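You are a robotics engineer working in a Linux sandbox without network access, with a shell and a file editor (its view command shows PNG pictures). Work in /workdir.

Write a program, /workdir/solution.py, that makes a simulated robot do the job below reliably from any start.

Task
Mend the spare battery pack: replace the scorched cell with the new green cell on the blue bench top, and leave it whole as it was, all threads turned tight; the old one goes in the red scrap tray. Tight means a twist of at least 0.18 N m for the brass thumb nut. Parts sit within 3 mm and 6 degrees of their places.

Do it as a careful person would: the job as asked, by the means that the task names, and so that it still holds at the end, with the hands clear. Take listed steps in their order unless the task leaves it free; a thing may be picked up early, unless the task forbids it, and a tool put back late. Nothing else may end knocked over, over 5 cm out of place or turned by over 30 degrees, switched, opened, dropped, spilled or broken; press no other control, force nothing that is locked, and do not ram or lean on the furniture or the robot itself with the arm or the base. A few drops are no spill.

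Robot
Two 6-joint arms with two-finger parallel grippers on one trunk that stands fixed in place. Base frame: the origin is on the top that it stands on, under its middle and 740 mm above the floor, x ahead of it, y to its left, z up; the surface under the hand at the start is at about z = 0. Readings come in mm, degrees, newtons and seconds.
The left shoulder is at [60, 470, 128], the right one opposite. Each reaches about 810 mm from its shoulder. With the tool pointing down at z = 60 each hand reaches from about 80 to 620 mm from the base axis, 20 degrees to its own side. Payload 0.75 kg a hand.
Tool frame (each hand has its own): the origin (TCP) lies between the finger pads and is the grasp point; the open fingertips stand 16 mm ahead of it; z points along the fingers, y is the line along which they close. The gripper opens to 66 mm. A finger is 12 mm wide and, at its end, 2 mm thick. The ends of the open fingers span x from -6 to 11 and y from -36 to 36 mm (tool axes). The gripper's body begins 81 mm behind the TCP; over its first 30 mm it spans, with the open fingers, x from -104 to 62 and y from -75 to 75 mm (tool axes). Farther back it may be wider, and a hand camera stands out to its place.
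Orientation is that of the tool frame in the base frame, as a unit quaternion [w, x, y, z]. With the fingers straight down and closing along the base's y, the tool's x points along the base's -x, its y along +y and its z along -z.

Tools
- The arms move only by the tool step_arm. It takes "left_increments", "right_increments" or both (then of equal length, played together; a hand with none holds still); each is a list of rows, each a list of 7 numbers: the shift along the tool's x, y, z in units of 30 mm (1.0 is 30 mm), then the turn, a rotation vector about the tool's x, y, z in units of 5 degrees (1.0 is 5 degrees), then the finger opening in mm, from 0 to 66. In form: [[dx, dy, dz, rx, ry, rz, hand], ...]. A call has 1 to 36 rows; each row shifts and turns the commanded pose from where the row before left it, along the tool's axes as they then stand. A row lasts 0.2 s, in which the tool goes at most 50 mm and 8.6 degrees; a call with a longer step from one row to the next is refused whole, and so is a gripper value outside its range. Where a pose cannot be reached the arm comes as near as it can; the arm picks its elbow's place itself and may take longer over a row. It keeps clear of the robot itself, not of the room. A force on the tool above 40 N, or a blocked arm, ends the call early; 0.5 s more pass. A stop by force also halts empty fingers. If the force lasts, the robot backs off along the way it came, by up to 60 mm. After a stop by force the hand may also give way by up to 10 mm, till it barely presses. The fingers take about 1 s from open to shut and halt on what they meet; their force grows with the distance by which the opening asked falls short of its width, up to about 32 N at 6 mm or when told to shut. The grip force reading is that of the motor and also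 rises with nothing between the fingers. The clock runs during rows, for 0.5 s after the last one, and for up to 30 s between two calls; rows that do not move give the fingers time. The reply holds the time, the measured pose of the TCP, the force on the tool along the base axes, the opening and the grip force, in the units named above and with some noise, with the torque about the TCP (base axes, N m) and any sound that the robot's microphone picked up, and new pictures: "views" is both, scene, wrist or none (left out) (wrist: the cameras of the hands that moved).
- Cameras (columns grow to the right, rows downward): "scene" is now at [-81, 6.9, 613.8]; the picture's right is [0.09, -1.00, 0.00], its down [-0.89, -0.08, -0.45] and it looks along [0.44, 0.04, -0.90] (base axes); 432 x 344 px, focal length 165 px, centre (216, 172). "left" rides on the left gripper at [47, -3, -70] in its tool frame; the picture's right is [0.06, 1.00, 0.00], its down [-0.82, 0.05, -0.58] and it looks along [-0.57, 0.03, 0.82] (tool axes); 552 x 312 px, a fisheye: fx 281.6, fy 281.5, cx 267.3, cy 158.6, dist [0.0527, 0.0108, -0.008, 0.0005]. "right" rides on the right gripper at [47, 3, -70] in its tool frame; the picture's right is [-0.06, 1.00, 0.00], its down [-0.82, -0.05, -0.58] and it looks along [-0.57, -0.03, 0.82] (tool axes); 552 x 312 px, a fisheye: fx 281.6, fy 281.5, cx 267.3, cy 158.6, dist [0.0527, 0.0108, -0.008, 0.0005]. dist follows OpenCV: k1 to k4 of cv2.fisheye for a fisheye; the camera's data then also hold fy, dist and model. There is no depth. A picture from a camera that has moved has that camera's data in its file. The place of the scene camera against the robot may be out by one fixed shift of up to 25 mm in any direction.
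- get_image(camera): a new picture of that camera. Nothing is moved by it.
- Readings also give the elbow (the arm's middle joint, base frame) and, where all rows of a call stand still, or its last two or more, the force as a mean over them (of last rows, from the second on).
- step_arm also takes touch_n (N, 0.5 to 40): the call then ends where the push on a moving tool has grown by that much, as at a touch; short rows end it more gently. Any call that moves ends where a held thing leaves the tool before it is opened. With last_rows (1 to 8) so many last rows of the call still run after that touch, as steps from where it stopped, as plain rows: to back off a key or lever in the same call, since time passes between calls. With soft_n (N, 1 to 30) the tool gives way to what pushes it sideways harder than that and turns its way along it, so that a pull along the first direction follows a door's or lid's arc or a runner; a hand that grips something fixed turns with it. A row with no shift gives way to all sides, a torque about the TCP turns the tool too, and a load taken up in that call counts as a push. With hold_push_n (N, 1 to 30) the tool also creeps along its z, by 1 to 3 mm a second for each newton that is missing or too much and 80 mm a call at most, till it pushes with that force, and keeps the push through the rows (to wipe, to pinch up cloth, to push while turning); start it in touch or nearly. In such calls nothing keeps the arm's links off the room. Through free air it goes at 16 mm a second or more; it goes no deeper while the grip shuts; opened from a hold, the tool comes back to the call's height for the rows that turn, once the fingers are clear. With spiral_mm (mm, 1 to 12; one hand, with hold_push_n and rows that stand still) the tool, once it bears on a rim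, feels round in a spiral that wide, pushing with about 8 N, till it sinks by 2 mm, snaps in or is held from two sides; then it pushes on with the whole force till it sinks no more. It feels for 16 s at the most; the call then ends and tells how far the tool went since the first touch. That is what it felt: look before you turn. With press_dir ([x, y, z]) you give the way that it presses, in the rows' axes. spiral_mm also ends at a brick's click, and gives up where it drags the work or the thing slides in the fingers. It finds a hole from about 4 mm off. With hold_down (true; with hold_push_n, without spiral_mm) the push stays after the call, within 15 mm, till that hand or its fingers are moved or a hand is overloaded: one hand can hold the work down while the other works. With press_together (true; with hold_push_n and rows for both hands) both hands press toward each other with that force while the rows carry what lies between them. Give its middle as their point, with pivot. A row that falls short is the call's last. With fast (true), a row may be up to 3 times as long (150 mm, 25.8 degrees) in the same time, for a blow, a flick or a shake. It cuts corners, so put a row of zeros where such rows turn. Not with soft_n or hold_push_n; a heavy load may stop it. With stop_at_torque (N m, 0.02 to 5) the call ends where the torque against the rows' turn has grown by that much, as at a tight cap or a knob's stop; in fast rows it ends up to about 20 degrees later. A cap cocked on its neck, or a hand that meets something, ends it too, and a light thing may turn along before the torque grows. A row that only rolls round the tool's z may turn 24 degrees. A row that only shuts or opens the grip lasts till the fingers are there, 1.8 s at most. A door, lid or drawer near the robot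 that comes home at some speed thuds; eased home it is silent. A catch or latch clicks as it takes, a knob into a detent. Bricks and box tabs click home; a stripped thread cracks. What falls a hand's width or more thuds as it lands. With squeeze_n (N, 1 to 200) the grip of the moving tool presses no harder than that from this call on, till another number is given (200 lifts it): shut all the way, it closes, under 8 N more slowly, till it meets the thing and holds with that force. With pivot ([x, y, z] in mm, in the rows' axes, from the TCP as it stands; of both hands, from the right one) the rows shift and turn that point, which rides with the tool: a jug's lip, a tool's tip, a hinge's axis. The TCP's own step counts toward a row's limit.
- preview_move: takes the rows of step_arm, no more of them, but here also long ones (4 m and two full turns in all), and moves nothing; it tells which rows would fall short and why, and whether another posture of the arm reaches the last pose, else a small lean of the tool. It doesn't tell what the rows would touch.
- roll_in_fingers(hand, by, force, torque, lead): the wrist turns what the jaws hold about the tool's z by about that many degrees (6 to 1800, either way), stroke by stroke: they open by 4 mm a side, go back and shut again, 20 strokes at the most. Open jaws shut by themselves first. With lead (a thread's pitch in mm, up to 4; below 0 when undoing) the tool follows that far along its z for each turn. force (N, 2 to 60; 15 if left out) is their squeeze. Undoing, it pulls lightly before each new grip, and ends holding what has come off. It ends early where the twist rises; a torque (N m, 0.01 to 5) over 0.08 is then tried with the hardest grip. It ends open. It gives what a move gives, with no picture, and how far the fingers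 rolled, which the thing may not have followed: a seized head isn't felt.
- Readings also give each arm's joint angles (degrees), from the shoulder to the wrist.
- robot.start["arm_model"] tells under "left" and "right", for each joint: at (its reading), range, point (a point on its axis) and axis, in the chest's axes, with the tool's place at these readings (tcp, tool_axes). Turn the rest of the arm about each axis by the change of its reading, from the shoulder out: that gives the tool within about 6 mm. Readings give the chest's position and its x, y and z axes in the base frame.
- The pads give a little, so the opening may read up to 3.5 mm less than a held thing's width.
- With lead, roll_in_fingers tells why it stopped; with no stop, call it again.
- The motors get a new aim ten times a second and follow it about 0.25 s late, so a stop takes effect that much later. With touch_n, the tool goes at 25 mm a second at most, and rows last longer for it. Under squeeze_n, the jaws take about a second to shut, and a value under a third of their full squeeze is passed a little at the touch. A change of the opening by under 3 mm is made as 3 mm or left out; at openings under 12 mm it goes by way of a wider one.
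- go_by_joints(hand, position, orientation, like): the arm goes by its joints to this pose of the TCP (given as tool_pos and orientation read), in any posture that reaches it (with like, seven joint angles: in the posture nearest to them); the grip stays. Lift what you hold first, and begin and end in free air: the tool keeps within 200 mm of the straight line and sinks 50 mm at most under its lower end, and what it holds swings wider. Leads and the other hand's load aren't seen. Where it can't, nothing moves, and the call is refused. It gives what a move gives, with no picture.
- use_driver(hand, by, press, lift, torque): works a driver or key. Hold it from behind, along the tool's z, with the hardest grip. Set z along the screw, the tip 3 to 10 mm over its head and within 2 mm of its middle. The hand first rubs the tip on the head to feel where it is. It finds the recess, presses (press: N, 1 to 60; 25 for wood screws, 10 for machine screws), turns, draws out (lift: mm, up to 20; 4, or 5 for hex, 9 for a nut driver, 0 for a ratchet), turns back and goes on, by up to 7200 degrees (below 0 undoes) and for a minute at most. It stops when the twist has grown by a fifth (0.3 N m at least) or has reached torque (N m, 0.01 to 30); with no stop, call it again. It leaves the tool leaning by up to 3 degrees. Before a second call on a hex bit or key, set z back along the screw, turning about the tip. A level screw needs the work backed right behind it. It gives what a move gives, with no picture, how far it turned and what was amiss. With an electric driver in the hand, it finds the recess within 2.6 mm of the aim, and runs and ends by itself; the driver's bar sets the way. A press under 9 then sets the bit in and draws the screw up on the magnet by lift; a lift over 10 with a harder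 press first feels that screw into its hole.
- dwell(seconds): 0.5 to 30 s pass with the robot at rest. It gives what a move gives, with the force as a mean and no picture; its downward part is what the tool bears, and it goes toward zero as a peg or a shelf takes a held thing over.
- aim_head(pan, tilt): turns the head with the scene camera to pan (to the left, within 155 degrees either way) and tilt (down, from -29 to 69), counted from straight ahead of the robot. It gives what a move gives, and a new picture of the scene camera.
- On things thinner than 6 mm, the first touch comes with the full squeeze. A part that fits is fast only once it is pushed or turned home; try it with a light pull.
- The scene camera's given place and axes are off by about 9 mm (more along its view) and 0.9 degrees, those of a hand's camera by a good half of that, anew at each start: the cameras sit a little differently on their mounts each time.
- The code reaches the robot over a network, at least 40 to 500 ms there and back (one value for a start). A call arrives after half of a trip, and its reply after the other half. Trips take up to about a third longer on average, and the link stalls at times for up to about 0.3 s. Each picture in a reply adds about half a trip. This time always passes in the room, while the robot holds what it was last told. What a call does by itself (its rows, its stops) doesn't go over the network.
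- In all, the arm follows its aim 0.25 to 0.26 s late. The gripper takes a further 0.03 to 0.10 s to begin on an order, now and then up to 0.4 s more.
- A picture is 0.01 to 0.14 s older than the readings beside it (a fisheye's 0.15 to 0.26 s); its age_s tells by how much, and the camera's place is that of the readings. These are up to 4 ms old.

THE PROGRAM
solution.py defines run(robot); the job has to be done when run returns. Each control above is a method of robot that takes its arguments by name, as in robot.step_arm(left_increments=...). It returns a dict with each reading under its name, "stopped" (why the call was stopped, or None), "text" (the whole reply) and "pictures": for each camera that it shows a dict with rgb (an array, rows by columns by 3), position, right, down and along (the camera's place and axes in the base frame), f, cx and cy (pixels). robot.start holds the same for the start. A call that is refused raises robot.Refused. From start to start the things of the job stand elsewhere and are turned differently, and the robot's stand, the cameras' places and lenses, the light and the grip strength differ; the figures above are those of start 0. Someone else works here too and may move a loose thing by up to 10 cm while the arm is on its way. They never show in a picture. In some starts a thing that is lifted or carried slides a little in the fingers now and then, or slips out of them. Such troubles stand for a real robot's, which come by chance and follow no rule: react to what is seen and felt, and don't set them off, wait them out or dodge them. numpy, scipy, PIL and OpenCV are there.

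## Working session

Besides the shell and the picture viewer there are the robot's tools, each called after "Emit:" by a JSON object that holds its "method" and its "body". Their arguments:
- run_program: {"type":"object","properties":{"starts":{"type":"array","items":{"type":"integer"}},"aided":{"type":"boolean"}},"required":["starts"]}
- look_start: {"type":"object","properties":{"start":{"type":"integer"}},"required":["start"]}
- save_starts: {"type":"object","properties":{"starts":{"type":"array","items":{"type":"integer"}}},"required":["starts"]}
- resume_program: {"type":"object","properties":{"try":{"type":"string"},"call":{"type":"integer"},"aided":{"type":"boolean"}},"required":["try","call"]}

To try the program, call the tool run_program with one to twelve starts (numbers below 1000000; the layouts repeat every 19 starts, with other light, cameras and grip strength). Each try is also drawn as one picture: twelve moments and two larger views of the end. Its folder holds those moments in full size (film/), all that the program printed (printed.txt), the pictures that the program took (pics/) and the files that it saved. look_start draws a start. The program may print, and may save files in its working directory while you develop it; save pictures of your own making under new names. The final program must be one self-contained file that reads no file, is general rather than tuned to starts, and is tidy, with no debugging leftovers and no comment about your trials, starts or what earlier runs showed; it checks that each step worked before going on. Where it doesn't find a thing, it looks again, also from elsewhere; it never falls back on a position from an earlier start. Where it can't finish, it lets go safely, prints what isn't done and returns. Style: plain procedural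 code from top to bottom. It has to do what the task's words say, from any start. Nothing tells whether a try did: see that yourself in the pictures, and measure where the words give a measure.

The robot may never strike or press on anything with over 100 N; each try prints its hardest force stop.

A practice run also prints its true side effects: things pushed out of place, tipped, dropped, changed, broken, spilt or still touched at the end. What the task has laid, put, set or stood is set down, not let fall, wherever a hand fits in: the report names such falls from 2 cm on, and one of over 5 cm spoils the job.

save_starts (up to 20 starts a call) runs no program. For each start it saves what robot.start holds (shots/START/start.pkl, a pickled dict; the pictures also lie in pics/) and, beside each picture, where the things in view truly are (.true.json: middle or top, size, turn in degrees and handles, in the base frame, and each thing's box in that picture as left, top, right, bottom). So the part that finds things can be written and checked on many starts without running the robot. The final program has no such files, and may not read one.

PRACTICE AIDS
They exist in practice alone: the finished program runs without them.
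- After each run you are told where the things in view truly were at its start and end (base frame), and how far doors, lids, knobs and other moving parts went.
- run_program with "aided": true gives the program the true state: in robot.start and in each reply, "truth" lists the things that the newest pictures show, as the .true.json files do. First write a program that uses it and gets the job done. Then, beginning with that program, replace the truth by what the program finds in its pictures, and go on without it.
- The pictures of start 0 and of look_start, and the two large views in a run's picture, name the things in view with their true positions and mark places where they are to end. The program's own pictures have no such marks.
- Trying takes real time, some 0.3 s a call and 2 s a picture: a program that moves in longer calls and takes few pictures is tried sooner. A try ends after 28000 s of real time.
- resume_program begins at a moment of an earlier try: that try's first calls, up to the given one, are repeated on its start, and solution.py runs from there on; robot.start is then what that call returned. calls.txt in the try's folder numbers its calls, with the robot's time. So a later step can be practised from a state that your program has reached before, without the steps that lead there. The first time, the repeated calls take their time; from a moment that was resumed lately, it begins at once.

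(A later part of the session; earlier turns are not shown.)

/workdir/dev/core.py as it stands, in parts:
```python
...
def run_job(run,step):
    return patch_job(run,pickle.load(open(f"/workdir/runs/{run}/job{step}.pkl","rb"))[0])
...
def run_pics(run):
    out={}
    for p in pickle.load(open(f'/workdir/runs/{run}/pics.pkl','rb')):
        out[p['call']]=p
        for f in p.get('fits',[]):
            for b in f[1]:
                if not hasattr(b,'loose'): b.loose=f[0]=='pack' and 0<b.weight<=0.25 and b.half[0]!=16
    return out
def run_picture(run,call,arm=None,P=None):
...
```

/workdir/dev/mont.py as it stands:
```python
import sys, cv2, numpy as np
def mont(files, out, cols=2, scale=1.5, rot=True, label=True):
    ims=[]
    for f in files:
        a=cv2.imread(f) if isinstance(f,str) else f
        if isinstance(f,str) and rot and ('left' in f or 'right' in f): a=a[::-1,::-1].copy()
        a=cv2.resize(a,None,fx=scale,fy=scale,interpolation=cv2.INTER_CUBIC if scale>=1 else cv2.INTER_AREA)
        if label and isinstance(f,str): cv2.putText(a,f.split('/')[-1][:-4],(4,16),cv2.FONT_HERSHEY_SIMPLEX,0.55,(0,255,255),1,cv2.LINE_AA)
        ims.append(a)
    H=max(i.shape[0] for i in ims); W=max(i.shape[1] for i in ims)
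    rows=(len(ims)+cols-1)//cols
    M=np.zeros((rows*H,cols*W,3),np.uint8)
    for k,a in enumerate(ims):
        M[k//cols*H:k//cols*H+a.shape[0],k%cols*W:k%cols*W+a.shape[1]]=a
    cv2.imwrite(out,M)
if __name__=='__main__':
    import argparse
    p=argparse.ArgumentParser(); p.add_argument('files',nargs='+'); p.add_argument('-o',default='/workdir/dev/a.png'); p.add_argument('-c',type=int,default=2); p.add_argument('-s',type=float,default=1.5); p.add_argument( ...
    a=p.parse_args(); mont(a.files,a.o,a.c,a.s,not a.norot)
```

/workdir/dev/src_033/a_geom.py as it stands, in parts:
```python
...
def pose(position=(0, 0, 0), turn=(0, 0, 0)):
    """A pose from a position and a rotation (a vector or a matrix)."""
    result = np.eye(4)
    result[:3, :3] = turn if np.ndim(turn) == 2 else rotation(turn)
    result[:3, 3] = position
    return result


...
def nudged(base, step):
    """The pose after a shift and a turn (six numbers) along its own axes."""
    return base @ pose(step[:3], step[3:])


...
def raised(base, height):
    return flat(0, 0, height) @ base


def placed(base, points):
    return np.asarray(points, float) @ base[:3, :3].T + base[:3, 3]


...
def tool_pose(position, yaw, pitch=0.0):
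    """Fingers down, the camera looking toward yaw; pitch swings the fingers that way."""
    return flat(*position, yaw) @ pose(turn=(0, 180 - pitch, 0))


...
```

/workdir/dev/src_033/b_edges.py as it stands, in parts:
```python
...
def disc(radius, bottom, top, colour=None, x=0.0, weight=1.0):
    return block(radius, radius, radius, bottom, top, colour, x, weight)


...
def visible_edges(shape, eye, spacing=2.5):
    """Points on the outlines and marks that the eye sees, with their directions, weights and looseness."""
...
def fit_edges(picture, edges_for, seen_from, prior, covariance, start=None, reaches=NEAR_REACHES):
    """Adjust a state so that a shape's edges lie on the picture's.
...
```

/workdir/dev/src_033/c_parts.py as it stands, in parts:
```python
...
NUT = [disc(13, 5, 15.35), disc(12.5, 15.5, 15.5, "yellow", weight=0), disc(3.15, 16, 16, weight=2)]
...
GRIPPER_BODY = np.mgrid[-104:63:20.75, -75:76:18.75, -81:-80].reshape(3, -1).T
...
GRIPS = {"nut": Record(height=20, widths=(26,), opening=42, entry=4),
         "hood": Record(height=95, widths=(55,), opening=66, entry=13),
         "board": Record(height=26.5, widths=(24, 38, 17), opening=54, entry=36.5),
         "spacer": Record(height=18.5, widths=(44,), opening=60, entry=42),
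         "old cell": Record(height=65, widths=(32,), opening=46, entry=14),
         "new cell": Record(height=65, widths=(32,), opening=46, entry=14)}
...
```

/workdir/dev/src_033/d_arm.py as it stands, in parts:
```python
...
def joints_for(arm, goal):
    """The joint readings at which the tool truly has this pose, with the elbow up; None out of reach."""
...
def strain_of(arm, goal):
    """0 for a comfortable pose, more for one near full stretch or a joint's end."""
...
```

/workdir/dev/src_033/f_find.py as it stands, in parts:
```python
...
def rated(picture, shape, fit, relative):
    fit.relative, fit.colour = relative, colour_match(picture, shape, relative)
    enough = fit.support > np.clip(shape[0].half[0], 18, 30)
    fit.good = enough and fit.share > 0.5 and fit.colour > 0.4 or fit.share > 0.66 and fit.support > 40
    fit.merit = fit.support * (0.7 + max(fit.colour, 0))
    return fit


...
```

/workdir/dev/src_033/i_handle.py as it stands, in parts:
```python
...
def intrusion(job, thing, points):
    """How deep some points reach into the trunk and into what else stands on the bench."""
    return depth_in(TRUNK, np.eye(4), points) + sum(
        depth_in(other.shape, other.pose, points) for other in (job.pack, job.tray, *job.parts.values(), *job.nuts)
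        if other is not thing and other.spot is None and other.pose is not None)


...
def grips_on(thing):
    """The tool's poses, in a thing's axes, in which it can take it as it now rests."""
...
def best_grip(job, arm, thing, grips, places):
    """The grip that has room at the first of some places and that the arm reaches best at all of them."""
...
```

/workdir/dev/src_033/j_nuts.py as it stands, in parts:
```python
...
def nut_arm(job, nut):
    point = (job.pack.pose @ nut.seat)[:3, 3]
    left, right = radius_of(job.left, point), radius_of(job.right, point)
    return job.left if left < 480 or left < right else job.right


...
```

View /workdir/dev/b.png

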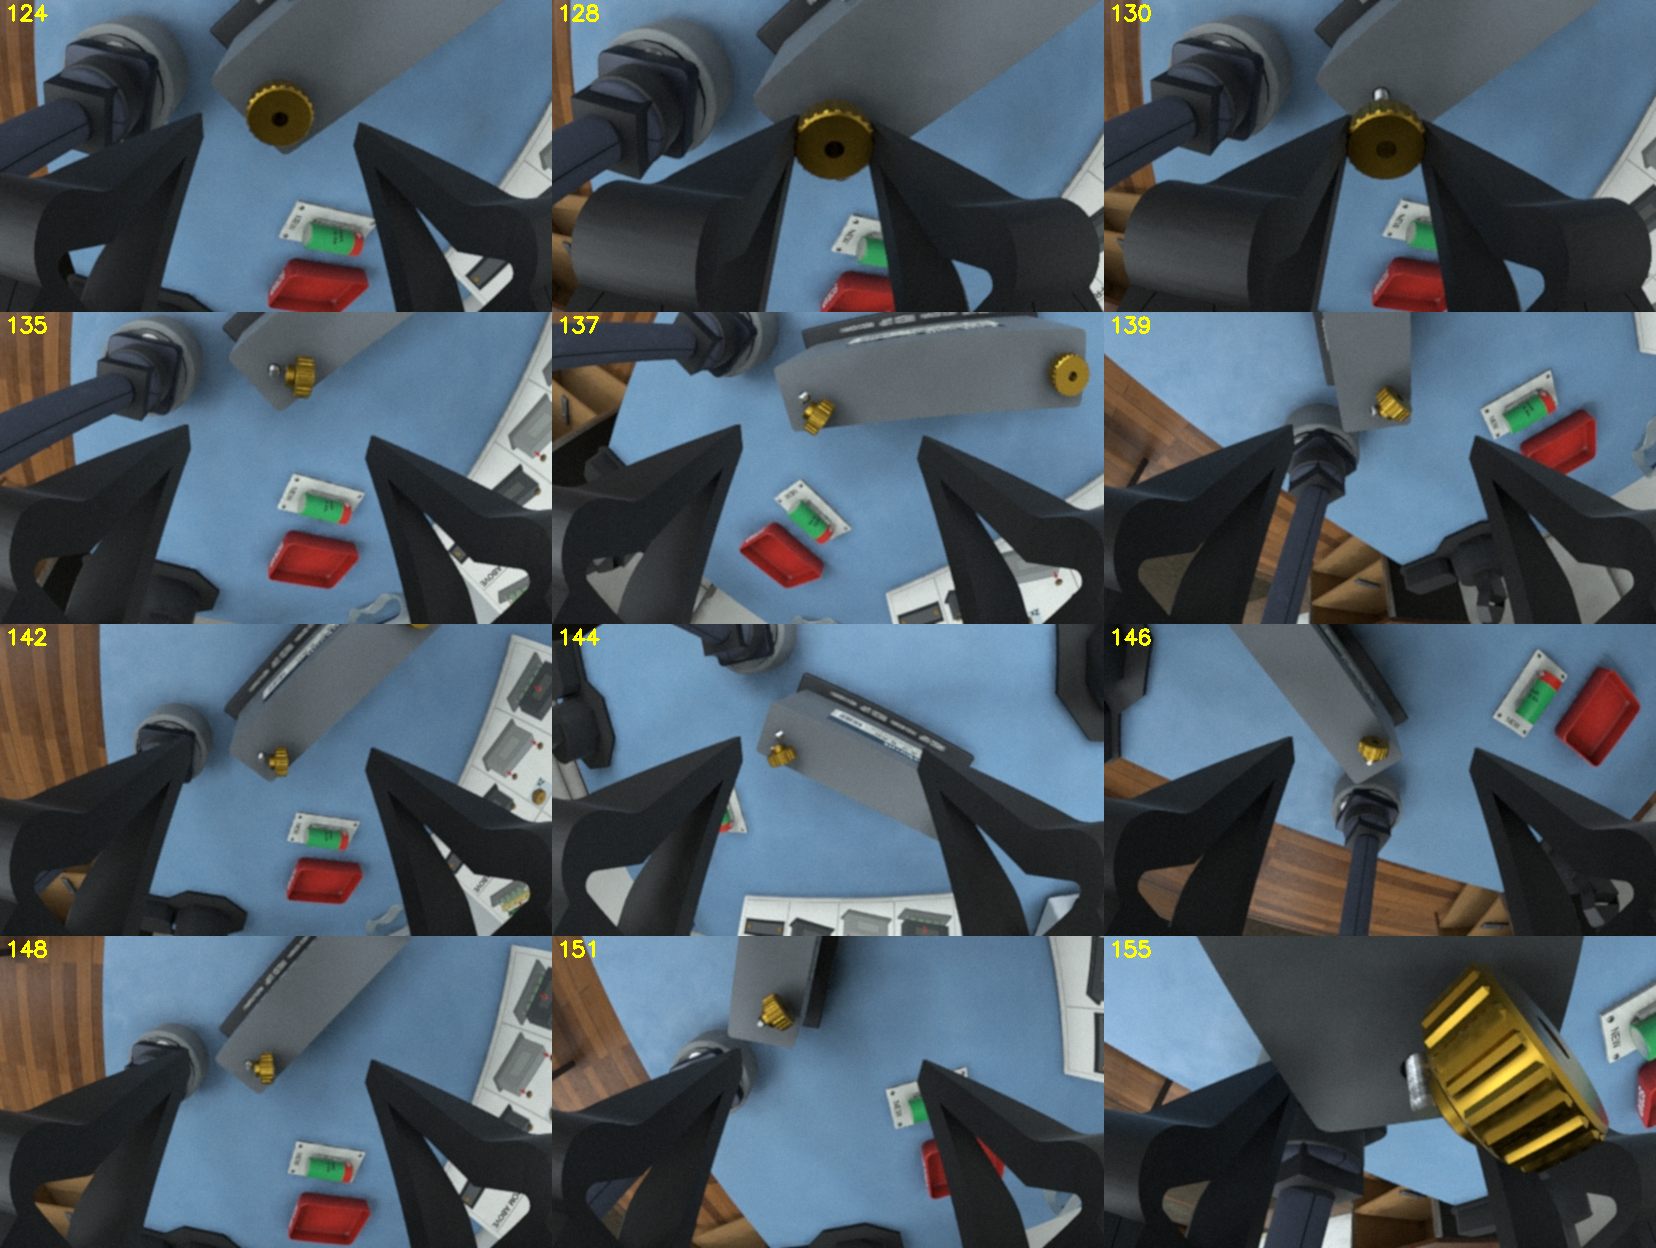

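View /workdir/dev/a.png

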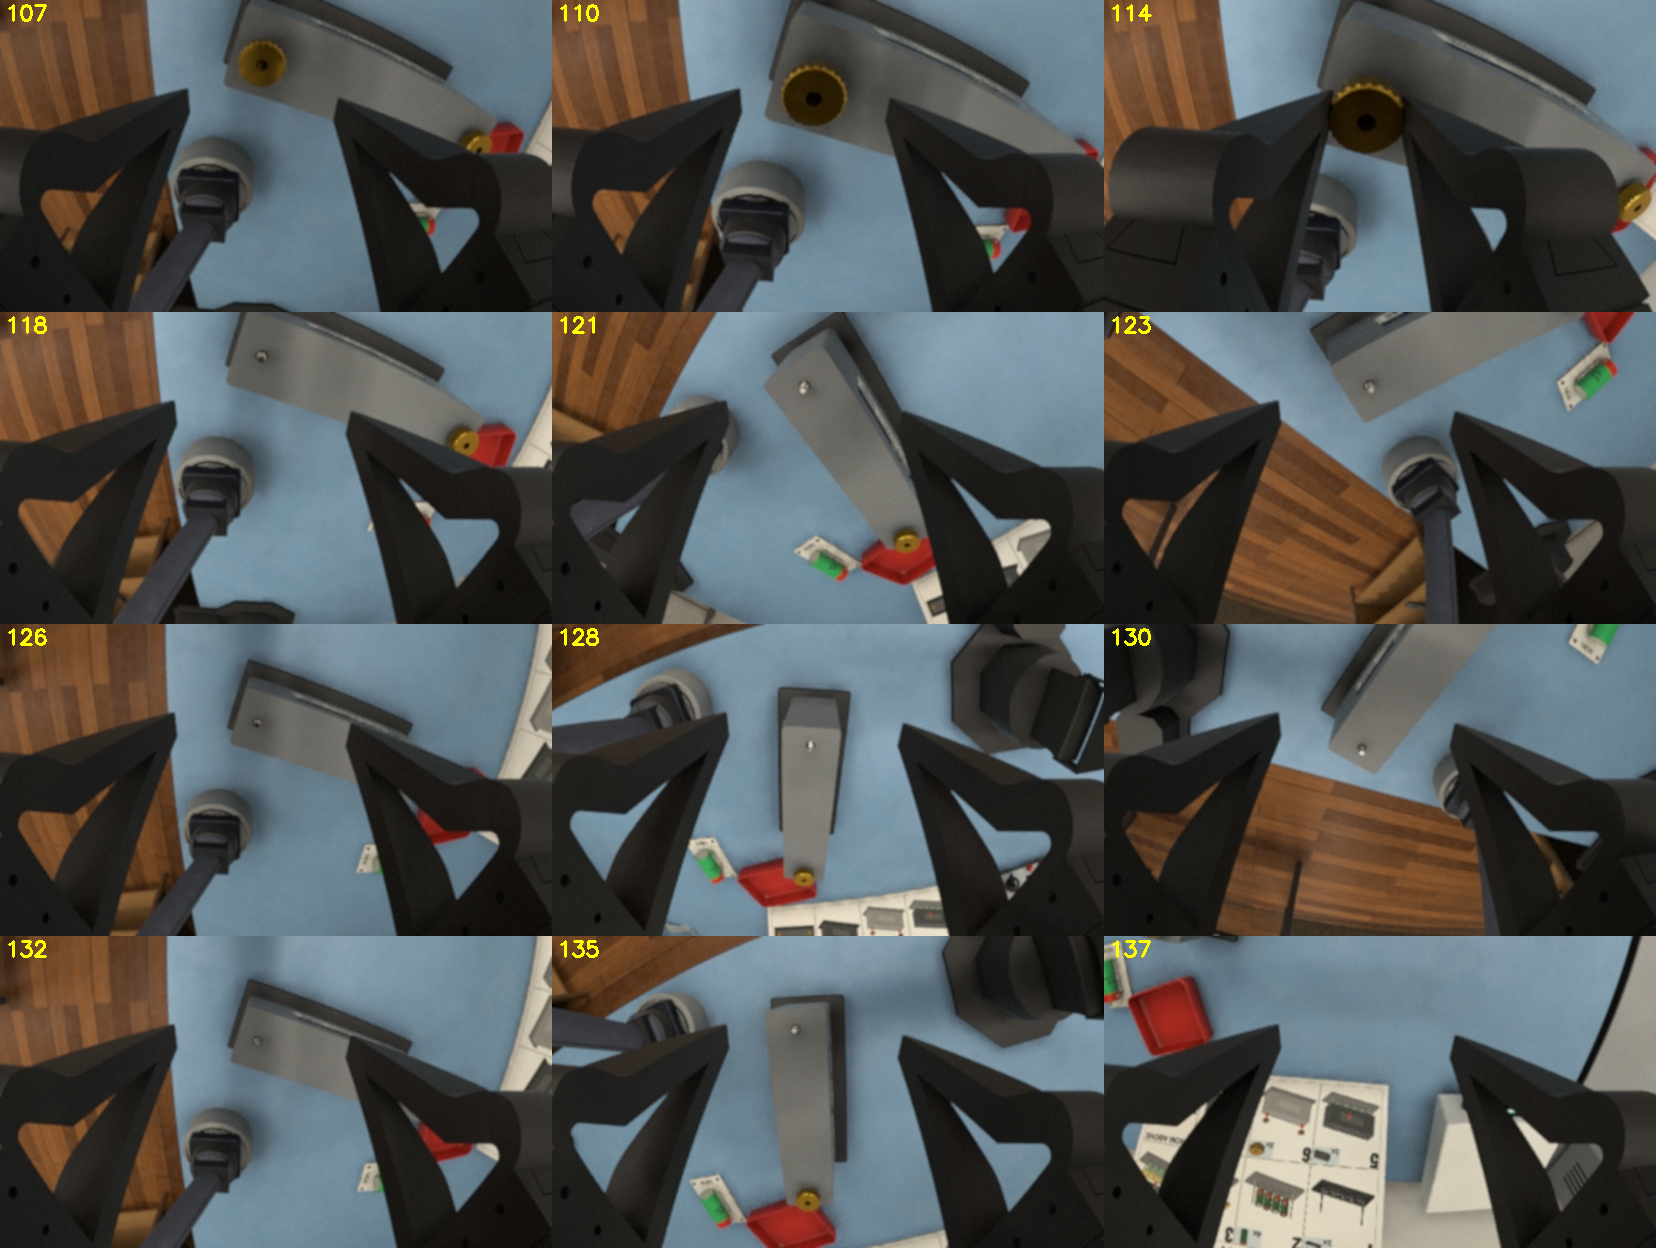

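```bash
cd /workdir && python3 - <<'E'
import cv2,numpy as np
def crop(c,x,y,r,run='033_start1006'):
    im=cv2.imread(f'runs/{run}/pics/{c:03d}_left.png'); im=cv2.copyMakeBorder(im,200,200,200,200,0)
    return cv2.resize(im[y-r+200:y+r+200,x-r+200:x+r+200],(500,500),interpolation=cv2.INTER_CUBIC)
cv2.imwrite('dev/a.png',np.vstack([np.hstack([crop(135,295,65,36),crop(137,265,100,36),crop(139,287,92,36)]),np.hstack([crop(142,275,137,30),crop(151,222,77,36),crop(155,410,135,130)])]))
E
cat dev/devlog.py; cat dev/x142.py; cat dev/core.py; cat dev/ed.py
```

```text
# ---- development only
import pickle, time, traceback, os
np.set_printoptions(suppress=True, precision=2, linewidth=220)
DEV = Record(calls=0, t=0.0, truth=None, pics=[], force=0, trace=[], resume=None)
OUT = open('log.txt', 'w', buffering=1)
def log_note(*a): print(f'  [{DEV.calls}]', *a, file=OUT)
def log_call(arm, reply):
    DEV.calls += 1; DEV.t = reply['time_s']; DEV.F = reply[arm.name + '_ft_force']
    DEV.trace.append(dict(call=DEV.calls, t=DEV.t, name=arm.name, aim=arm.aim.copy(), joints=arm.joints.copy(), tool=tool_now(arm), F=DEV.F, T=reply[arm.name + '_torque'], width=arm.width, grip=reply[arm.name + '_grasp_force'], stopped=arm.stopped, by=[f.name for f in traceback.extract_stack()][-7:-2]))
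    if arm.stopped: log_note('STOP', arm.name, arm.stopped[:110], DEV.F)
    for l in reply['text'].split('\n'):
        if any(k in l for k in ('sound', 'heard', 'short', 'click', 'thud', 'crack')): log_note('TEXT', l[:200])
    if reply.get('pictures'):
        DEV.truth = reply.get('truth')
        DEV.pics.append(dict(call=DEV.calls, name=arm.name, joints=arm.joints, width=arm.width, errors=arm.errors.copy(), hold=arm.hold, load=arm.load and arm.load.name, truth=DEV.truth, mount=arm.mount))
def fits_text(fits): return ' '.join('%.2f/%.2f/%d%s' % (f.share, f.colour, f.support, 't' if getattr(f, 'tracked', 0) else '') for f in sorted(fits, key=lambda f: -f.merit)[:3])
def log_fits(arm, picture, thing, fits, fit):
    DEV.pics[-1].setdefault('fits', []).append((thing.name, thing.shape, None if fit is None else fit.relative, None if thing.pose is None else inv(camera_of(arm, picture)) @ thing.pose))
    if fit is None: log_note(arm.name[0], 'NO', thing.name, fits_text(fits)); return
    P = fit.pose; d = '' if thing.pose is None else gap(thing.pose, P)
    log_note(arm.name[0], thing.name, P[:3, 3].round(1), round(heading(P), 1), 'd', d, fits_text(fits), *(['e', fit.state[:6]] if thing.name == 'pack' else []))
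def log_hold(arm, picture, fits, fit):
    DEV.pics[-1].setdefault('fits', []).append(('hold', arm.load.shape, None if fit is None else fit.relative, inv(mount_of(arm)) @ arm.hold))
    log_note(arm.name[0], 'hold', arm.load.name, 'w', arm.width, 'NO' if fit is None else gap(arm.hold, mount_of(arm) @ fit.relative), fits_text(fits))
def log_settle(arm, goal, points, attempt):
    log_note(arm.name[0], 'settle', attempt, gap(goal, tool_now(arm)), 'F', DEV.F)
def dev_start(robot, job):
    now = robot.start['time_s']
    if now < 1: return job
    import glob
    best = None
    for f in sorted(glob.glob('/workdir/runs/*/job*.pkl')):
        got = pickle.load(open(f, 'rb'))
        if len(got) < 3: continue
        miss = norm(got[0].left.joints - job.left.joints) + norm(got[0].right.joints - job.right.joints) + abs(got[2] - now) + 10 * norm(got[0].left.mount[:3, 3] - job.left.mount[:3, 3]) * 0
        if best is None or miss < best[0]: best = miss, f, got
    print('resuming', best[:2])
    job, DEV.calls, DEV.t = best[2]; DEV.resume = int(best[1].split('job')[-1][:-4])
    job.left.robot = job.right.robot = robot
    return job


def dev_skip(job, number, name):
    if DEV.resume and number < DEV.resume: return True
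    robot = job.left.robot; job.left.robot = job.right.robot = None
    pickle.dump((job, DEV.calls, DEV.t), open(f'job{number}.pkl', 'wb')); job.left.robot = job.right.robot = robot
    print(f'== {number} {name} call {DEV.calls} t {DEV.t} cpu {time.process_time():.0f}', file=OUT); print(f'{number}:{DEV.calls}', end=' ')
    return number >= UNTIL
real_run = run
def run(robot):
    try: real_run(robot)
    except Exception: print(traceback.format_exc()[-700:]); log_note(traceback.format_exc())
    pickle.dump(DEV.pics, open('pics.pkl', 'wb')); pickle.dump(DEV.trace, open('trace.pkl', 'wb')); print('end call', DEV.calls, 't', DEV.t)

def dev_start(robot, job):
    job, DEV.calls, DEV.t = pickle.load(open('/workdir/runs/028_start142/job4.pkl', 'rb')); DEV.resume = 4; DEV.calls = 216
    job.left.robot = job.right.robot = robot
    for arm in (job.left, job.right): take_readings(arm, robot.start); arm.aim = arm.joints
    arm, board = job.left, job.parts['board']
    P = [p for p in pickle.load(open('/workdir/runs/028_start142/pics.pkl', 'rb')) if p['call'] == 214][0]
    board.spot = None; dress_pack(job); board.pose = tool_now(arm) @ P['hold']; arm.lost = board; arm.opening = 0.0
    return job
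def new_job(robot): return None
import pickle,glob,sys,time
for f in ['_head']+sorted(p.split('/')[-1][:-3] for p in glob.glob('/workdir/src/[a-y]_*.py')): exec(compile(open(f'/workdir/src/{f}.py').read(),f,'exec'))
np.set_printoptions(suppress=True, precision=2, linewidth=200)
sys.path.insert(0,'/workdir/dev')
from mont import mont
def ovl(pic,pts,rel,s=2,img=None,col=(0,255,0)):
    if img is None: img=cv2.resize(np.ascontiguousarray(pic.lens['rgb'][...,::-1]),None,fx=s,fy=s,interpolation=cv2.INTER_CUBIC)
    X=placed(rel,pts)
    for u in (project(pic,X[X[:,2]>1])+.5)*s-.5: cv2.circle(img,tuple(int(v) for v in np.round(np.clip(u,-1e3,1e4)*16)),10,col,-1,cv2.LINE_AA,4)
    return img
def flipall(ims): return [np.ascontiguousarray(i[::-1,::-1]) for i in ims]
def dataset(run,h,start=None):
    L=pickle.load(open(f'/workdir/runs/{run}/log.pkl','rb')); st=L[0] if start is None else pickle.load(open(f'/workdir/shots/{start}/start.pkl','rb'))
    arm=new_arm(Record(start=st),h); P=[]
    for i,r in enumerate(L[1:]):
        if h in r.get('pictures',{}):
            take_readings(arm,r.get('state',r)); p=new_picture(arm,r['pictures'][h]); p.i=i+1; p.truth=r.get('truth'); P.append(p)
    return arm,P
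DEBUG=False
import json,os,builtins
for _n in ('log_note','log_call','log_fits','log_hold','log_settle'): globals()[_n]=lambda *a,**k: None
def run_job(run,step):
    return patch_job(run,pickle.load(open(f"/workdir/runs/{run}/job{step}.pkl","rb"))[0])
def patch_job(run,job):
    if hasattr(job,'open_air'): job.leeway=cv2.distanceTransform(job.open_air.astype(np.uint8), cv2.DIST_L2, 5) * GRID_STEP
    if hasattr(job,'leeway'): job.open_air=job.leeway>0
    for a in (job.left,job.right):
        if not hasattr(a,"balance") and "first_balance" in globals(): a.balance=first_balance(cv2.imread(f"/workdir/runs/{run}/pics/000_{a.name}.png")[...,::-1])
    for t in [job.pack,job.tray,job.old,job.new,*job.nuts,*job.parts.values()]:
        for k,v in dict(level=None,watcher=None,tried=[]).items():
            if not hasattr(t,k): setattr(t,k,v)
        for b in t.shape:
            if not hasattr(b,"loose"): b.loose=t is job.pack and 0<b.weight<=0.25 and b.half[0]!=16
    return job
def run_job0(run,step):
    return pickle.load(open(f'/workdir/runs/{run}/job{step}.pkl','rb'))[0]
def run_pics(run):
    out={}
    for p in pickle.load(open(f'/workdir/runs/{run}/pics.pkl','rb')):
        out[p['call']]=p
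        for f in p.get('fits',[]):
            for b in f[1]:
                if not hasattr(b,'loose'): b.loose=f[0]=='pack' and 0<b.weight<=0.25 and b.half[0]!=16
    return out
def run_picture(run,call,arm=None,P=None):
    P=P or run_pics(run); p=P[call]
    if arm is None:
        job=run_job(run,sorted(int(f.split('job')[-1][:-4]) for f in glob.glob(f'/workdir/runs/{run}/job*.pkl'))[0]); arm=getattr(job,p['name'])
    fs=sorted((x for x in glob.glob(f'/workdir/runs/{run}/pics/*.json') if 'true' not in x and not x.split('/')[-1].startswith('000')),key=lambda x:int(x.split('/')[-1].split('_')[0]))
    f=fs[len(fs)-len(P)+sorted(P).index(call)][:-5]
    lens=json.load(open(f+'.json')); lens['rgb']=cv2.imread(f+'.png')[...,::-1]
    arm.joints,arm.width,arm.errors,arm.hold=p['joints'],p['width'],p['errors'].copy(),p['hold']
    pic=new_picture(arm,lens); pic.info=p; pic.file=f
    return arm,pic
def show_fits(run,calls,cols=2,s=1.5,plain=False):
    P=run_pics(run); ims=[]
    for c in calls:
        c=min(P,key=lambda k:abs(k-c-0.1)); arm,pic=run_picture(run,c,P=P); img=ovl(pic,np.zeros((0,3)),np.eye(4),s)
        for name,shape,rel,prior in ([] if plain else pic.info.get('fits',[])):
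            r=rel if rel is not None else prior
            if r is None: continue
            pts=visible_edges(shape,inv(r)[:3,3],3)[0]; img=ovl(pic,pts,r,s,img,(0,255,0) if rel is not None else (0,0,255))
        img=flipall([img])[0]; cv2.putText(img,f'{run} {c}',(4,16),cv2.FONT_HERSHEY_SIMPLEX,0.5,(0,255,255),1); ims.append(img)
    mont(ims,'/workdir/dev/a.png',cols,1)
def sub(f,a,b):
    f=f if '/' in f else '/workdir/src/'+f+'.py'
    s=open(f).read(); assert s.count(a)==1,(f,a,s.count(a)); open(f,'w').write(s.replace(a,b))
def func(f,name,new):
    import re
    f=f if '/' in f else '/workdir/src/'+f+'.py'
    s=open(f).read(); m=re.search(r'^def '+name+r'\(.*?(?=^\S|\Z)',s.replace('\ndef '+name+'(','\ndef '+name+'('),re.S|re.M)
    i=m.start(); j=re.compile(r'^\S',re.M).search(s,s.index('\n',i)+1); j=j.start() if j else len(s)
    new=new.strip('\n'); open(f,'w').write((s[:i]+(new+'\n\n\n' if new else '')+s[j:]).rstrip('\n')+'\n')
```

View /workdir/dev/a.png

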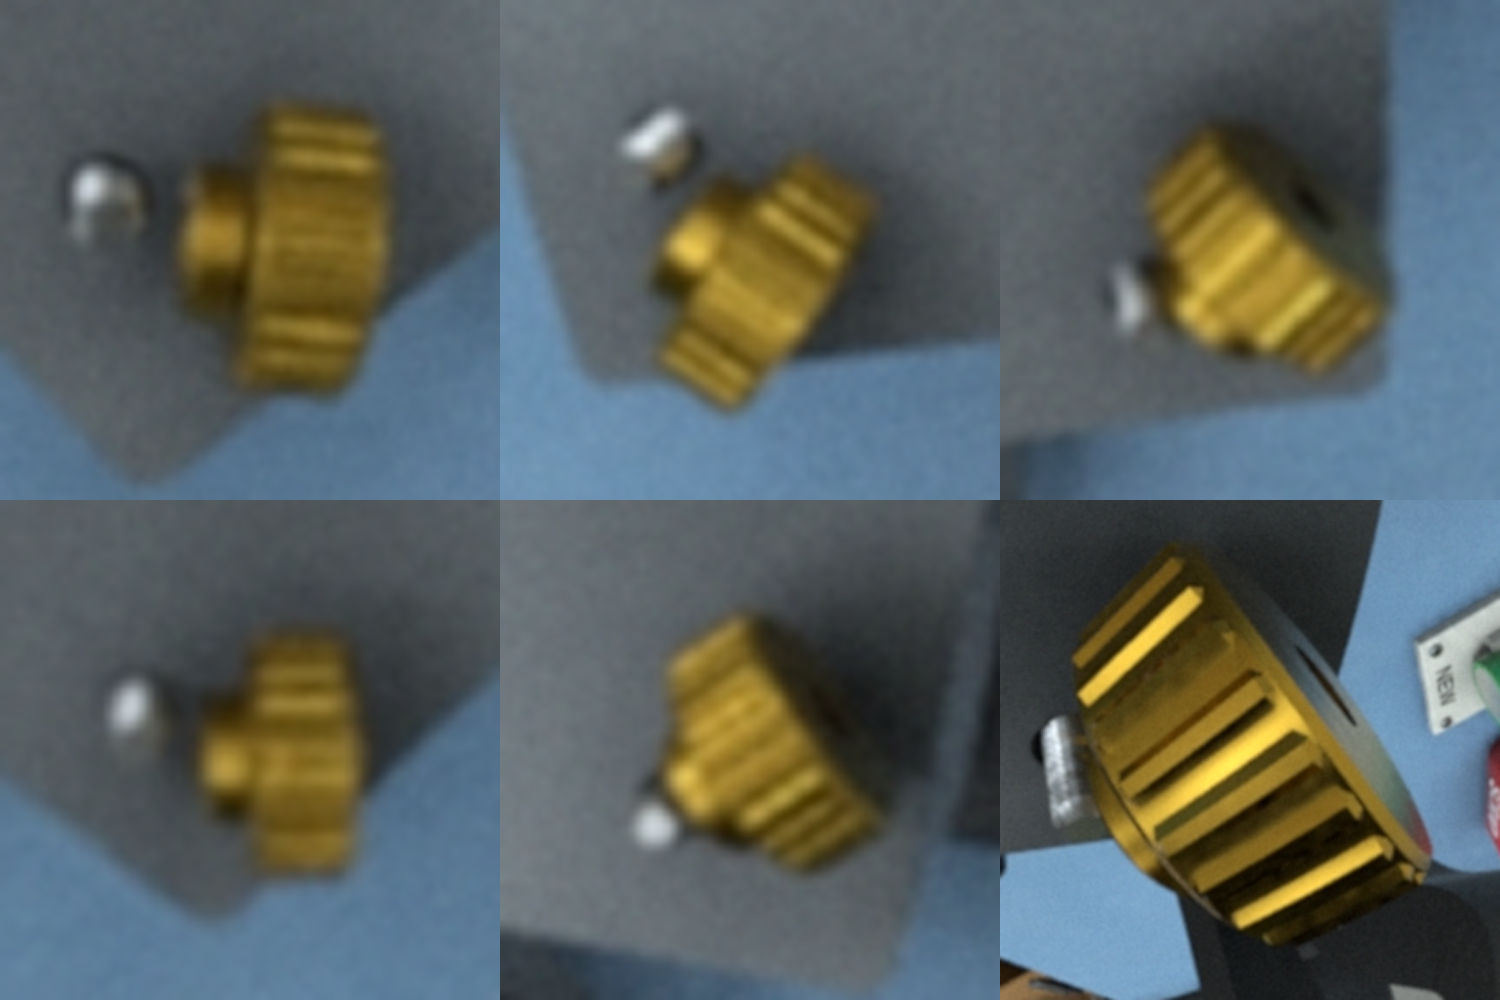

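```bash
cd /workdir && cat > dev/t70.py <<'E'
exec(open('/workdir/dev/core.py').read())
job=run_job('028_start128',2); arm=job.left
print(arm.limits, arm.shoulder)
for pitch in (-40,50):
    print('pitch',pitch)
    for r in range(240,480,30):
        print(r,[int(min(999,max(strain_of(arm,raised(tool_pose((arm.shoulder[0]+r,arm.shoulder[1],20),roll,pitch),h)) for h in (0,155)))) for roll in range(-180,181,30)])
for pitch,r in ((-40,330),(50,330)):
    for roll in range(-180,181,45): print(pitch,roll,joints_for(arm,tool_pose((arm.shoulder[0]+r,arm.shoulder[1],20),roll,pitch)))
E
python3 dev/t70.py; cat > dev/t71.py <<'E'
exec(open('/workdir/dev/core.py').read())
NEW=[disc(13, 5, 15.35, "yellow"), disc(7, 0, 5), disc(3.15, 16, 16, weight=2), disc(3.15, 0, 0, weight=2)]
rows=[]
for d in sorted(glob.glob('/workdir/runs/028_*')):
    run=d.split('/')[-1]; P=run_pics(run); job=run_job(run,1)
    for c,p in P.items():
        for name,shape,rel,prior in p.get('fits',[]):
            if rel is None or not (name=='nut' or name=='hold' and p['load']=='nut'): continue
            arm,pic=run_picture(run,c,getattr(job,p['name']),P)
            out=[]
            for s in (NUT,NEW):
                f=fit_edges(pic,lambda eye: visible_edges(s,eye,1.5 if name=='hold' else 2.5),lambda st: nudged(rel,st),np.zeros(6),np.diag([1,1,1,.6,.6,.6])**2)
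                f=rated(pic,s,f,nudged(rel,f.state)); out+=[f.share,f.colour,f.support,f.good]
            rows.append([name=='hold',norm(rel[:3,3])]+out)
R=np.array(rows,float)
for h in (0,1):
    r=R[R[:,0]==h]; print(h,len(r)); print(np.percentile(r,[0,2,10,50],axis=0)); print(r.mean(0))
E
python3 dev/t71.py
```

```text
[[-175.  175.]
 [-104.   70.]
 [   2.  178.]
 [-175.  175.]
 [-105.  126.]
 [-175.  175.]] [ 60.  470.1 127.7]
pitch -40
240 [127, 0, 0, 0, 0, 0, 0, 0, 0, 0, 0, 0, 127]
270 [127, 0, 0, 0, 0, 0, 0, 0, 0, 0, 0, 0, 127]
300 [127, 0, 0, 0, 0, 0, 0, 0, 0, 0, 0, 0, 127]
330 [127, 0, 0, 0, 0, 0, 0, 0, 0, 0, 0, 0, 127]
360 [127, 0, 0, 0, 0, 0, 36, 0, 0, 0, 0, 0, 127]
390 [127, 0, 0, 0, 0, 28, 85, 28, 0, 0, 0, 0, 127]
420 [127, 0, 0, 0, 0, 88, 174, 88, 0, 0, 0, 0, 127]
450 [127, 0, 0, 0, 0, 210, 999, 210, 0, 0, 0, 0, 127]
pitch 50
240 [127, 7, 0, 0, 0, 0, 39, 0, 0, 0, 0, 11, 127]
270 [149, 0, 0, 0, 0, 0, 0, 0, 0, 0, 0, 0, 149]
300 [178, 7, 0, 0, 0, 0, 0, 0, 0, 0, 0, 7, 178]
330 [214, 35, 0, 0, 0, 0, 0, 0, 0, 0, 0, 35, 214]
360 [259, 71, 0, 0, 0, 0, 0, 0, 0, 0, 0, 71, 259]
390 [324, 116, 0, 0, 0, 0, 0, 0, 0, 0, 0, 116, 324]
420 [457, 202, 0, 0, 0, 0, 0, 0, 0, 0, 0, 201, 457]
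450 [999, 999, 23, 0, 0, 0, 0, 0, 0, 0, 23, 999, 999]
-40 -180 [   0.94   -2.07  151.01   -2.51   -9.98 -179.72]
-40 -135 [ 21.71   5.64 140.08 -72.54  37.64 -55.1 ]
-40 -90 [ 22.2   18.7  118.66 -43.45  65.12 -43.41]
-40 -45 [ 13.12  29.27  99.65 -22.91  85.55 -24.74]
-40 0 [ 0.94 33.46 91.85 -2.46 93.74  0.24]
-40 45 [-11.24  29.27  99.64  17.99  85.56  25.22]
-40 90 [-20.33  18.7  118.64  38.52  65.13  43.9 ]
-40 135 [-19.84   5.64 140.06  67.6   37.66  55.58]
-40 180 [   0.94   -2.07  151.01   -2.51   -9.98 -179.72]
50 -180 [   0.94   40.01   84.99   -2.47  103.96 -179.76]
50 -135 [ -12.93   35.21   94.41   20.96   94.43 -156.19]
50 -90 [ -23.93   23.55  116.92   44.1    72.07 -142.65]
50 -45 [ -25.03    9.67  142.59   81.36   45.75 -142.6 ]
50 0 [  0.94   1.35 156.66  -2.47 -28.97   0.25]
50 45 [ 26.9    9.67 142.6  -86.31  45.74 143.09]
50 90 [ 25.8   23.56 116.93 -49.03  72.06 143.13]
50 135 [ 14.8   35.21  94.41 -25.89  94.43 156.67]
50 180 [   0.94   40.01   84.99   -2.47  103.96 -179.76]
0 208
[[  0.   114.38   0.69   0.75  33.16   1.     0.69   0.81  33.16   1.  ]
 [  0.   116.13   0.71   1.    37.24   1.     0.71   0.97  37.24   1.  ]
 [  0.   125.76   0.75   1.    40.21   1.     0.75   0.99  40.21   1.  ]
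 [  0.   144.93   0.84   1.    48.7    1.     0.84   1.    48.7    1.  ]]
[  0.   149.54   0.83   1.    48.72   1.     0.83   1.    48.72   1.  ]
1 208
[[  1.    93.67   0.56   0.94  26.63   1.     0.56   0.91  26.63   1.  ]
 [  1.    94.15   0.76   1.    40.48   1.     0.76   0.94  40.48   1.  ]
 [  1.    96.57   0.83   1.    47.64   1.     0.83   0.97  47.64   1.  ]
 [  1.   102.42   0.92   1.    56.27   1.     0.92   0.99  56.27   1.  ]]
[  1.   102.84   0.9    1.    55.06   1.     0.9    0.99  55.06   1.  ]
```

```bash
cd /workdir && grep -n "DEV" src/*.py | cut -c1-200; cat src/k_lost.py; cat dev/lint.py | head -30
```

```text
src/f_find.py:155:    log_fits(arm, picture, thing, fits, fit)  #DEV
src/f_find.py:184:    log_hold(arm, picture, fits, fit)  #DEV
src/g_motion.py:23:    log_call(arm, reply)  #DEV
src/g_motion.py:79:        log_note('REFUSED hop')  #DEV
src/g_motion.py:150:    log_settle(arm, goal, points, attempt)  #DEV
src/g_motion.py:162:    log_settle(arm, goal, ((0, 0, 0),), 'glide')  #DEV
src/h_survey.py:176:    log_note('spot', arm.load.name, best[:2, 3], heading(best), best_score, attempt)  #DEV
src/i_handle.py:248:    log_note('lag', (placed(tool_now(arm) @ arm.hold, points) - placed(place, points)).ravel())  #DEV
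src/i_handle.py:283:                log_note('sits', thing.name, offsets.ravel())  #DEV
src/i_handle.py:305:        log_note('blocked', number)  #DEV
src/i_handle.py:324:    log_fits(arm, picture, thing, fits, fit)  #DEV
src/j_nuts.py:48:    log_note('nut height', round(height, 1), norm(apart))  #DEV
src/j_nuts.py:95:        log_note('twist', round(arm.twist, 2), arm.joints[5], arm.width)  #DEV
src/k_cells.py:29:        log_note('slots', votes)  #DEV
src/k_cells.py:77:            log_note('patch', 4 * (colour_votes(picture, "red", pixels) < -0.5).sum())  #DEV
src/k_lost.py:48:    log_note('below', [(round(merit), place[:3, 3].round(), round(place[2, 2], 2)) for merit, place, _ in found])  #DEV
src/l_run.py:27:    log_note('swing', swing, gap(agreed, job.pack.pose))  #DEV
src/l_run.py:84:            log_note('! AGAIN', trouble)  #DEV
src/l_run.py:101:    job = dev_start(robot, job)  #DEV
src/l_run.py:104:        if dev_skip(job, number, _): continue  #DEV
src/l_run.py:109:            log_note('STOPPED', trouble.args[0], traceback.format_exc()[-900:]); look(job.left); look(job.right)  #DEV

# ------------------------------------------------------------------ when something falls

FLAT_LEVELS, ODD_LEVELS = (0, SEAT["nut"]), (14, 28, 48, 70, 88)
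PART_MEETING = pose((200, 40, 235), (-45, 0, 0)) @ flat(0, 0, 0, -90)
END_GRIP = tool_pose((88, 0, 6), 180, 90) @ pose((-2.5, 0, 0))


def fit_across(arm, pictures, thing, place, rests_flat):
    """Fit a pose to several pictures in turn; gives how many agree, their merit and the pose."""
    upright = np.kron(np.eye(2), place[:3, :3])
    doubt = upright.T @ np.diag([8.0, 8, 2.5, 1, 1, 7] if rests_flat else [8.0, 8, 7, 7, 7, 7]) ** 2 @ upright
    state, merits = np.zeros(6), []
    for picture in pictures:
        relative = inv(camera_of(arm, picture)) @ place
        fit = fit_edges(picture, lambda eye: visible_edges(thing.shape, eye), lambda step: nudged(relative, step),
                        state, doubt + np.diag([1, 1, 1, 0.3, 0.3, 0.3]), reaches=WIDE_REACHES)
        if rated(picture, thing.shape, fit, nudged(relative, fit.state)).good:
            state, doubt = fit.state, fit.covariance
            merits.append(fit.merit)
    return len(merits), sum(merits), nudged(place, state)


def over_pack(job, point, margin):
    return (abs(placed(inv(job.pack.pose), point)[:2]) < BASE[0].half + margin).all()


def look_below(job, arm, thing):
    """Look from three sides for a thing under the place where it was lost, on the bench or on the pack."""
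    below, pictures, found = flat(*thing.pose[:2, 3], 0, heading(thing.pose)), [], []
    for roll, offset in ((0, (-70, 0)), (75, (-20, -70)), (-75, (-20, 70))):
        view = viewpoint(arm, placed(below, (0, 0, 40)), roll, offset, 270)
        if strain_of(arm, view) < 15:
            move_over(arm, view)
            pictures.append(look(arm))
    levels = FLAT_LEVELS + (() if thing.name == "nut" else ODD_LEVELS)
    middle = (0, 0, max(b.top for b in thing.shape) - 6)
    for first, rest, level in product(range(len(pictures)), rests_of(thing), levels):
        if level and not over_pack(job, below[:3, 3], 130):
            continue
        picture, others = pictures[first], pictures[first:] + pictures[:first]
        for place in search(picture, camera_of(arm, picture), thing, raised(below @ rest, level), 160, 2):
            count, merit, place = fit_across(arm, others, thing, place, level in FLAT_LEVELS)
            supported = not level or over_pack(job, placed(place, middle), 10)
            if count >= 2 and supported and depth_in(job.pack.shape, job.pack.pose, placed(place, [middle])) < 4:
                away = norm(gap(below, place)[:2])
                found.append((merit / (1 + away / 100), place, None if level else max(place[2, 3], rest[2, 3])))
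    log_note('below', [(round(merit), place[:3, 3].round(), round(place[2, 2], 2)) for merit, place, _ in found])  #DEV
    if found:
        _, thing.pose, thing.level = max(found, key=lambda entry: entry[0])
    return bool(found)


def over_seat(job, thing, limit):
    points = key_points(thing)
    offsets = placed(thing.pose, points) - placed(job.pack.pose @ thing.seat, points)
    return norm(offsets[:, :2], axis=1).max() < limit


def find_lost(job, arm):
    """Find where a thing has come to rest that fell from a hand: on its seat, on the pack or on the bench."""
    thing = arm.lost
    set_opening(use(job, arm), 66.0)
    shift(arm, (0, 0, max(top_of(thing) + 60 - tool_now(arm)[2, 3], 1)))
    if not (over_seat(job, thing, 15) and sits_right(job, arm, thing)):
        if not look_below(job, arm, thing):
            around = flat(*thing.pose[:2, 3], 0, heading(thing.pose)) @ rests_of(thing)[0]
            thing.level = around[2, 3]
            seek(arm, thing, around)
        elif over_seat(job, thing, 7) and not sits_right(job, arm, thing) and thing.name == "nut":
            thing.spot = thing.seat
            dress_pack(job)
    arm.lost = None


def set_upright(job, part):
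    """Turn a part that has tumbled: the right hand holds it by an end while the left changes its grip."""
    pick(job, use(job, job.left), part)
    ends = flat(0, 0, 0, 180 * (job.left.hold[0, 0] > 0))
    hand_over(job.left, job.right, PART_MEETING @ ends @ inv(tumble_of(part)), ends @ END_GRIP)
    hand_over(job.right, job.left, PART_MEETING @ ends, ends @ top_grip(part.name, 0, 0))
    park(job, use(job, job.left))


def take_stock(job):
    """Set down what is held, find what has fallen and right what has tumbled."""
    for arm in (job.left, job.right):
        if arm.load is not None:
            park(job, use(job, arm))
            seek(arm, job.pack)
        if arm.lost is not None:
            find_lost(job, arm)
    for part in job.parts.values():
        if part.spot is None and part.pose[2, 2] < 0.3:
            set_upright(job, part)
import ast,builtins,sys,symtable
src=open('/workdir/solution.py').read()
top=symtable.symtable(src,'s','exec'); G={s.get_name() for s in top.get_symbols() if s.is_assigned() or s.is_imported() or s.is_namespace()}|set(dir(builtins))
used=set()
def walk(t):
    for s in t.get_symbols():
        if s.is_global() and s.is_referenced() or t is top and s.is_referenced():
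            used.add(s.get_name())
            if s.get_name() not in G: print('undefined',s.get_name(),'in',t.get_name())
        if t is not top and s.is_local() and s.is_assigned() and not s.is_referenced() and not s.is_parameter() and s.get_name()!='_' and not any(s.get_name() in c.get_identifiers() for c in t.get_children()): print('unused local',s.get_name(),'in',t.get_name())
    for c in t.get_children(): walk(c)
walk(top)
print('unused',sorted(G-set(dir(builtins))-used))
print('long lines',[i+1 for i,l in enumerate(src.splitlines()) if len(l)>120 and '#DEV' not in l][:20])
```

```bash
cd /workdir && cat > dev/t72.py <<'E'
exec(open('/workdir/dev/core.py').read())
# how far chosen grips intrude into known obstacles in normal runs
fingers=lambda name:[(x, side * (GRIPS[name].opening / 2 + spread), z) for side in (-1, 1) for z, xs, spread in ((16, (-6, 11), 4), (-15, (-15, 17), 14), (-45, (-25, 22), 30)) for x in xs]
for d in sorted(glob.glob('/workdir/runs/02[78]_*')):
    run=d.split('/')[-1]; out=[]
    for step in (1,2,3,4,5,7,9,10,11,12,13):
        try: job=run_job(run,step)
        except Exception: continue
        th={1:job.nuts[0],2:job.nuts[1],3:job.parts['hood'],4:job.parts['board'],5:job.parts['spacer'],7:job.old,9:job.parts['spacer'],10:job.parts['board'],11:job.parts['hood'],12:job.nuts[0],13:job.nuts[1]}[step]
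        arm=nut_arm(job,th) if th.name=='nut' else job.left
        if th.spot is not None: th.pose=job.pack.pose@th.spot
        places=[th.pose, job.pack.pose @ th.seat][:2 if th.turns==180 else 1]
        g=best_grip(job,arm,th,grips_on(th),places)
        out.append(int(intrusion(job,th,placed(th.pose@g,np.vstack([fingers(th.name),GRIPPER_BODY])))))
    print(run,out)
E
timeout 550 python3 dev/t72.py
```

```text
027_start114 [0, 0, 0, 0, 0, 0, 0, 0, 0, 0, 0]
027_start115 [0, 0, 0, 0, 0, 0, 0, 0, 0, 0, 0]
027_start120 [0, 0, 0, 0, 0, 0, 0, 0, 0, 0, 0]
027_start123 [0, 0, 0, 0, 0, 0, 0, 0, 0, 0, 0]
027_start124 [0, 0, 0, 0, 0, 0, 0, 0, 0, 0, 0]
027_start125 [0, 0, 0, 0, 0, 0, 0, 0, 0, 0, 0]
027_start126 [0, 0, 0, 0, 0, 0, 0, 0, 0, 0, 0]
027_start127 [0, 0, 0, 0, 0, 0, 0, 0, 0, 0, 0]
027_start130 [0, 0, 0, 0, 0, 0, 0, 0, 0]
027_start131 [0, 0, 0, 0, 0, 0, 0, 0, 0, 0, 0]
027_start21 [0, 0, 0, 0, 0, 0, 0, 0, 0, 0, 0]
027_start27 [0, 0, 0, 0, 0, 0, 0, 0, 0, 0, 0]
028_start116 [0, 0, 0, 0, 0, 0, 0, 0, 0, 0, 0]
028_start117 [0, 0, 0, 0, 0, 0, 0, 0, 0, 0, 0]
028_start118 [0, 0, 0, 0, 0, 0, 0, 0, 0, 0, 0]
028_start119 [0, 0, 0, 0, 0, 0, 0, 0, 0, 0, 0]
028_start121 [0, 0, 0, 0, 0, 0, 0, 0, 0, 0, 0]
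028_start122 [0, 0, 0, 0, 0, 0, 0, 0, 0, 0, 0]
028_start128 [0, 0, 0, 0, 0, 0, 0, 0, 0, 0, 0]
028_start129 [0, 0, 0, 0, 0, 0, 0, 0, 0, 0, 0]
028_start130 [0, 0, 0, 0, 0, 0, 0, 0, 0, 0, 0]
028_start132 [0, 0, 0, 0, 0, 0, 0, 0, 0, 0, 0]
028_start142 [0, 0, 0, 0]
028_start145 [0, 0, 0, 0, 0, 0, 0, 0, 0, 0, 0]
```

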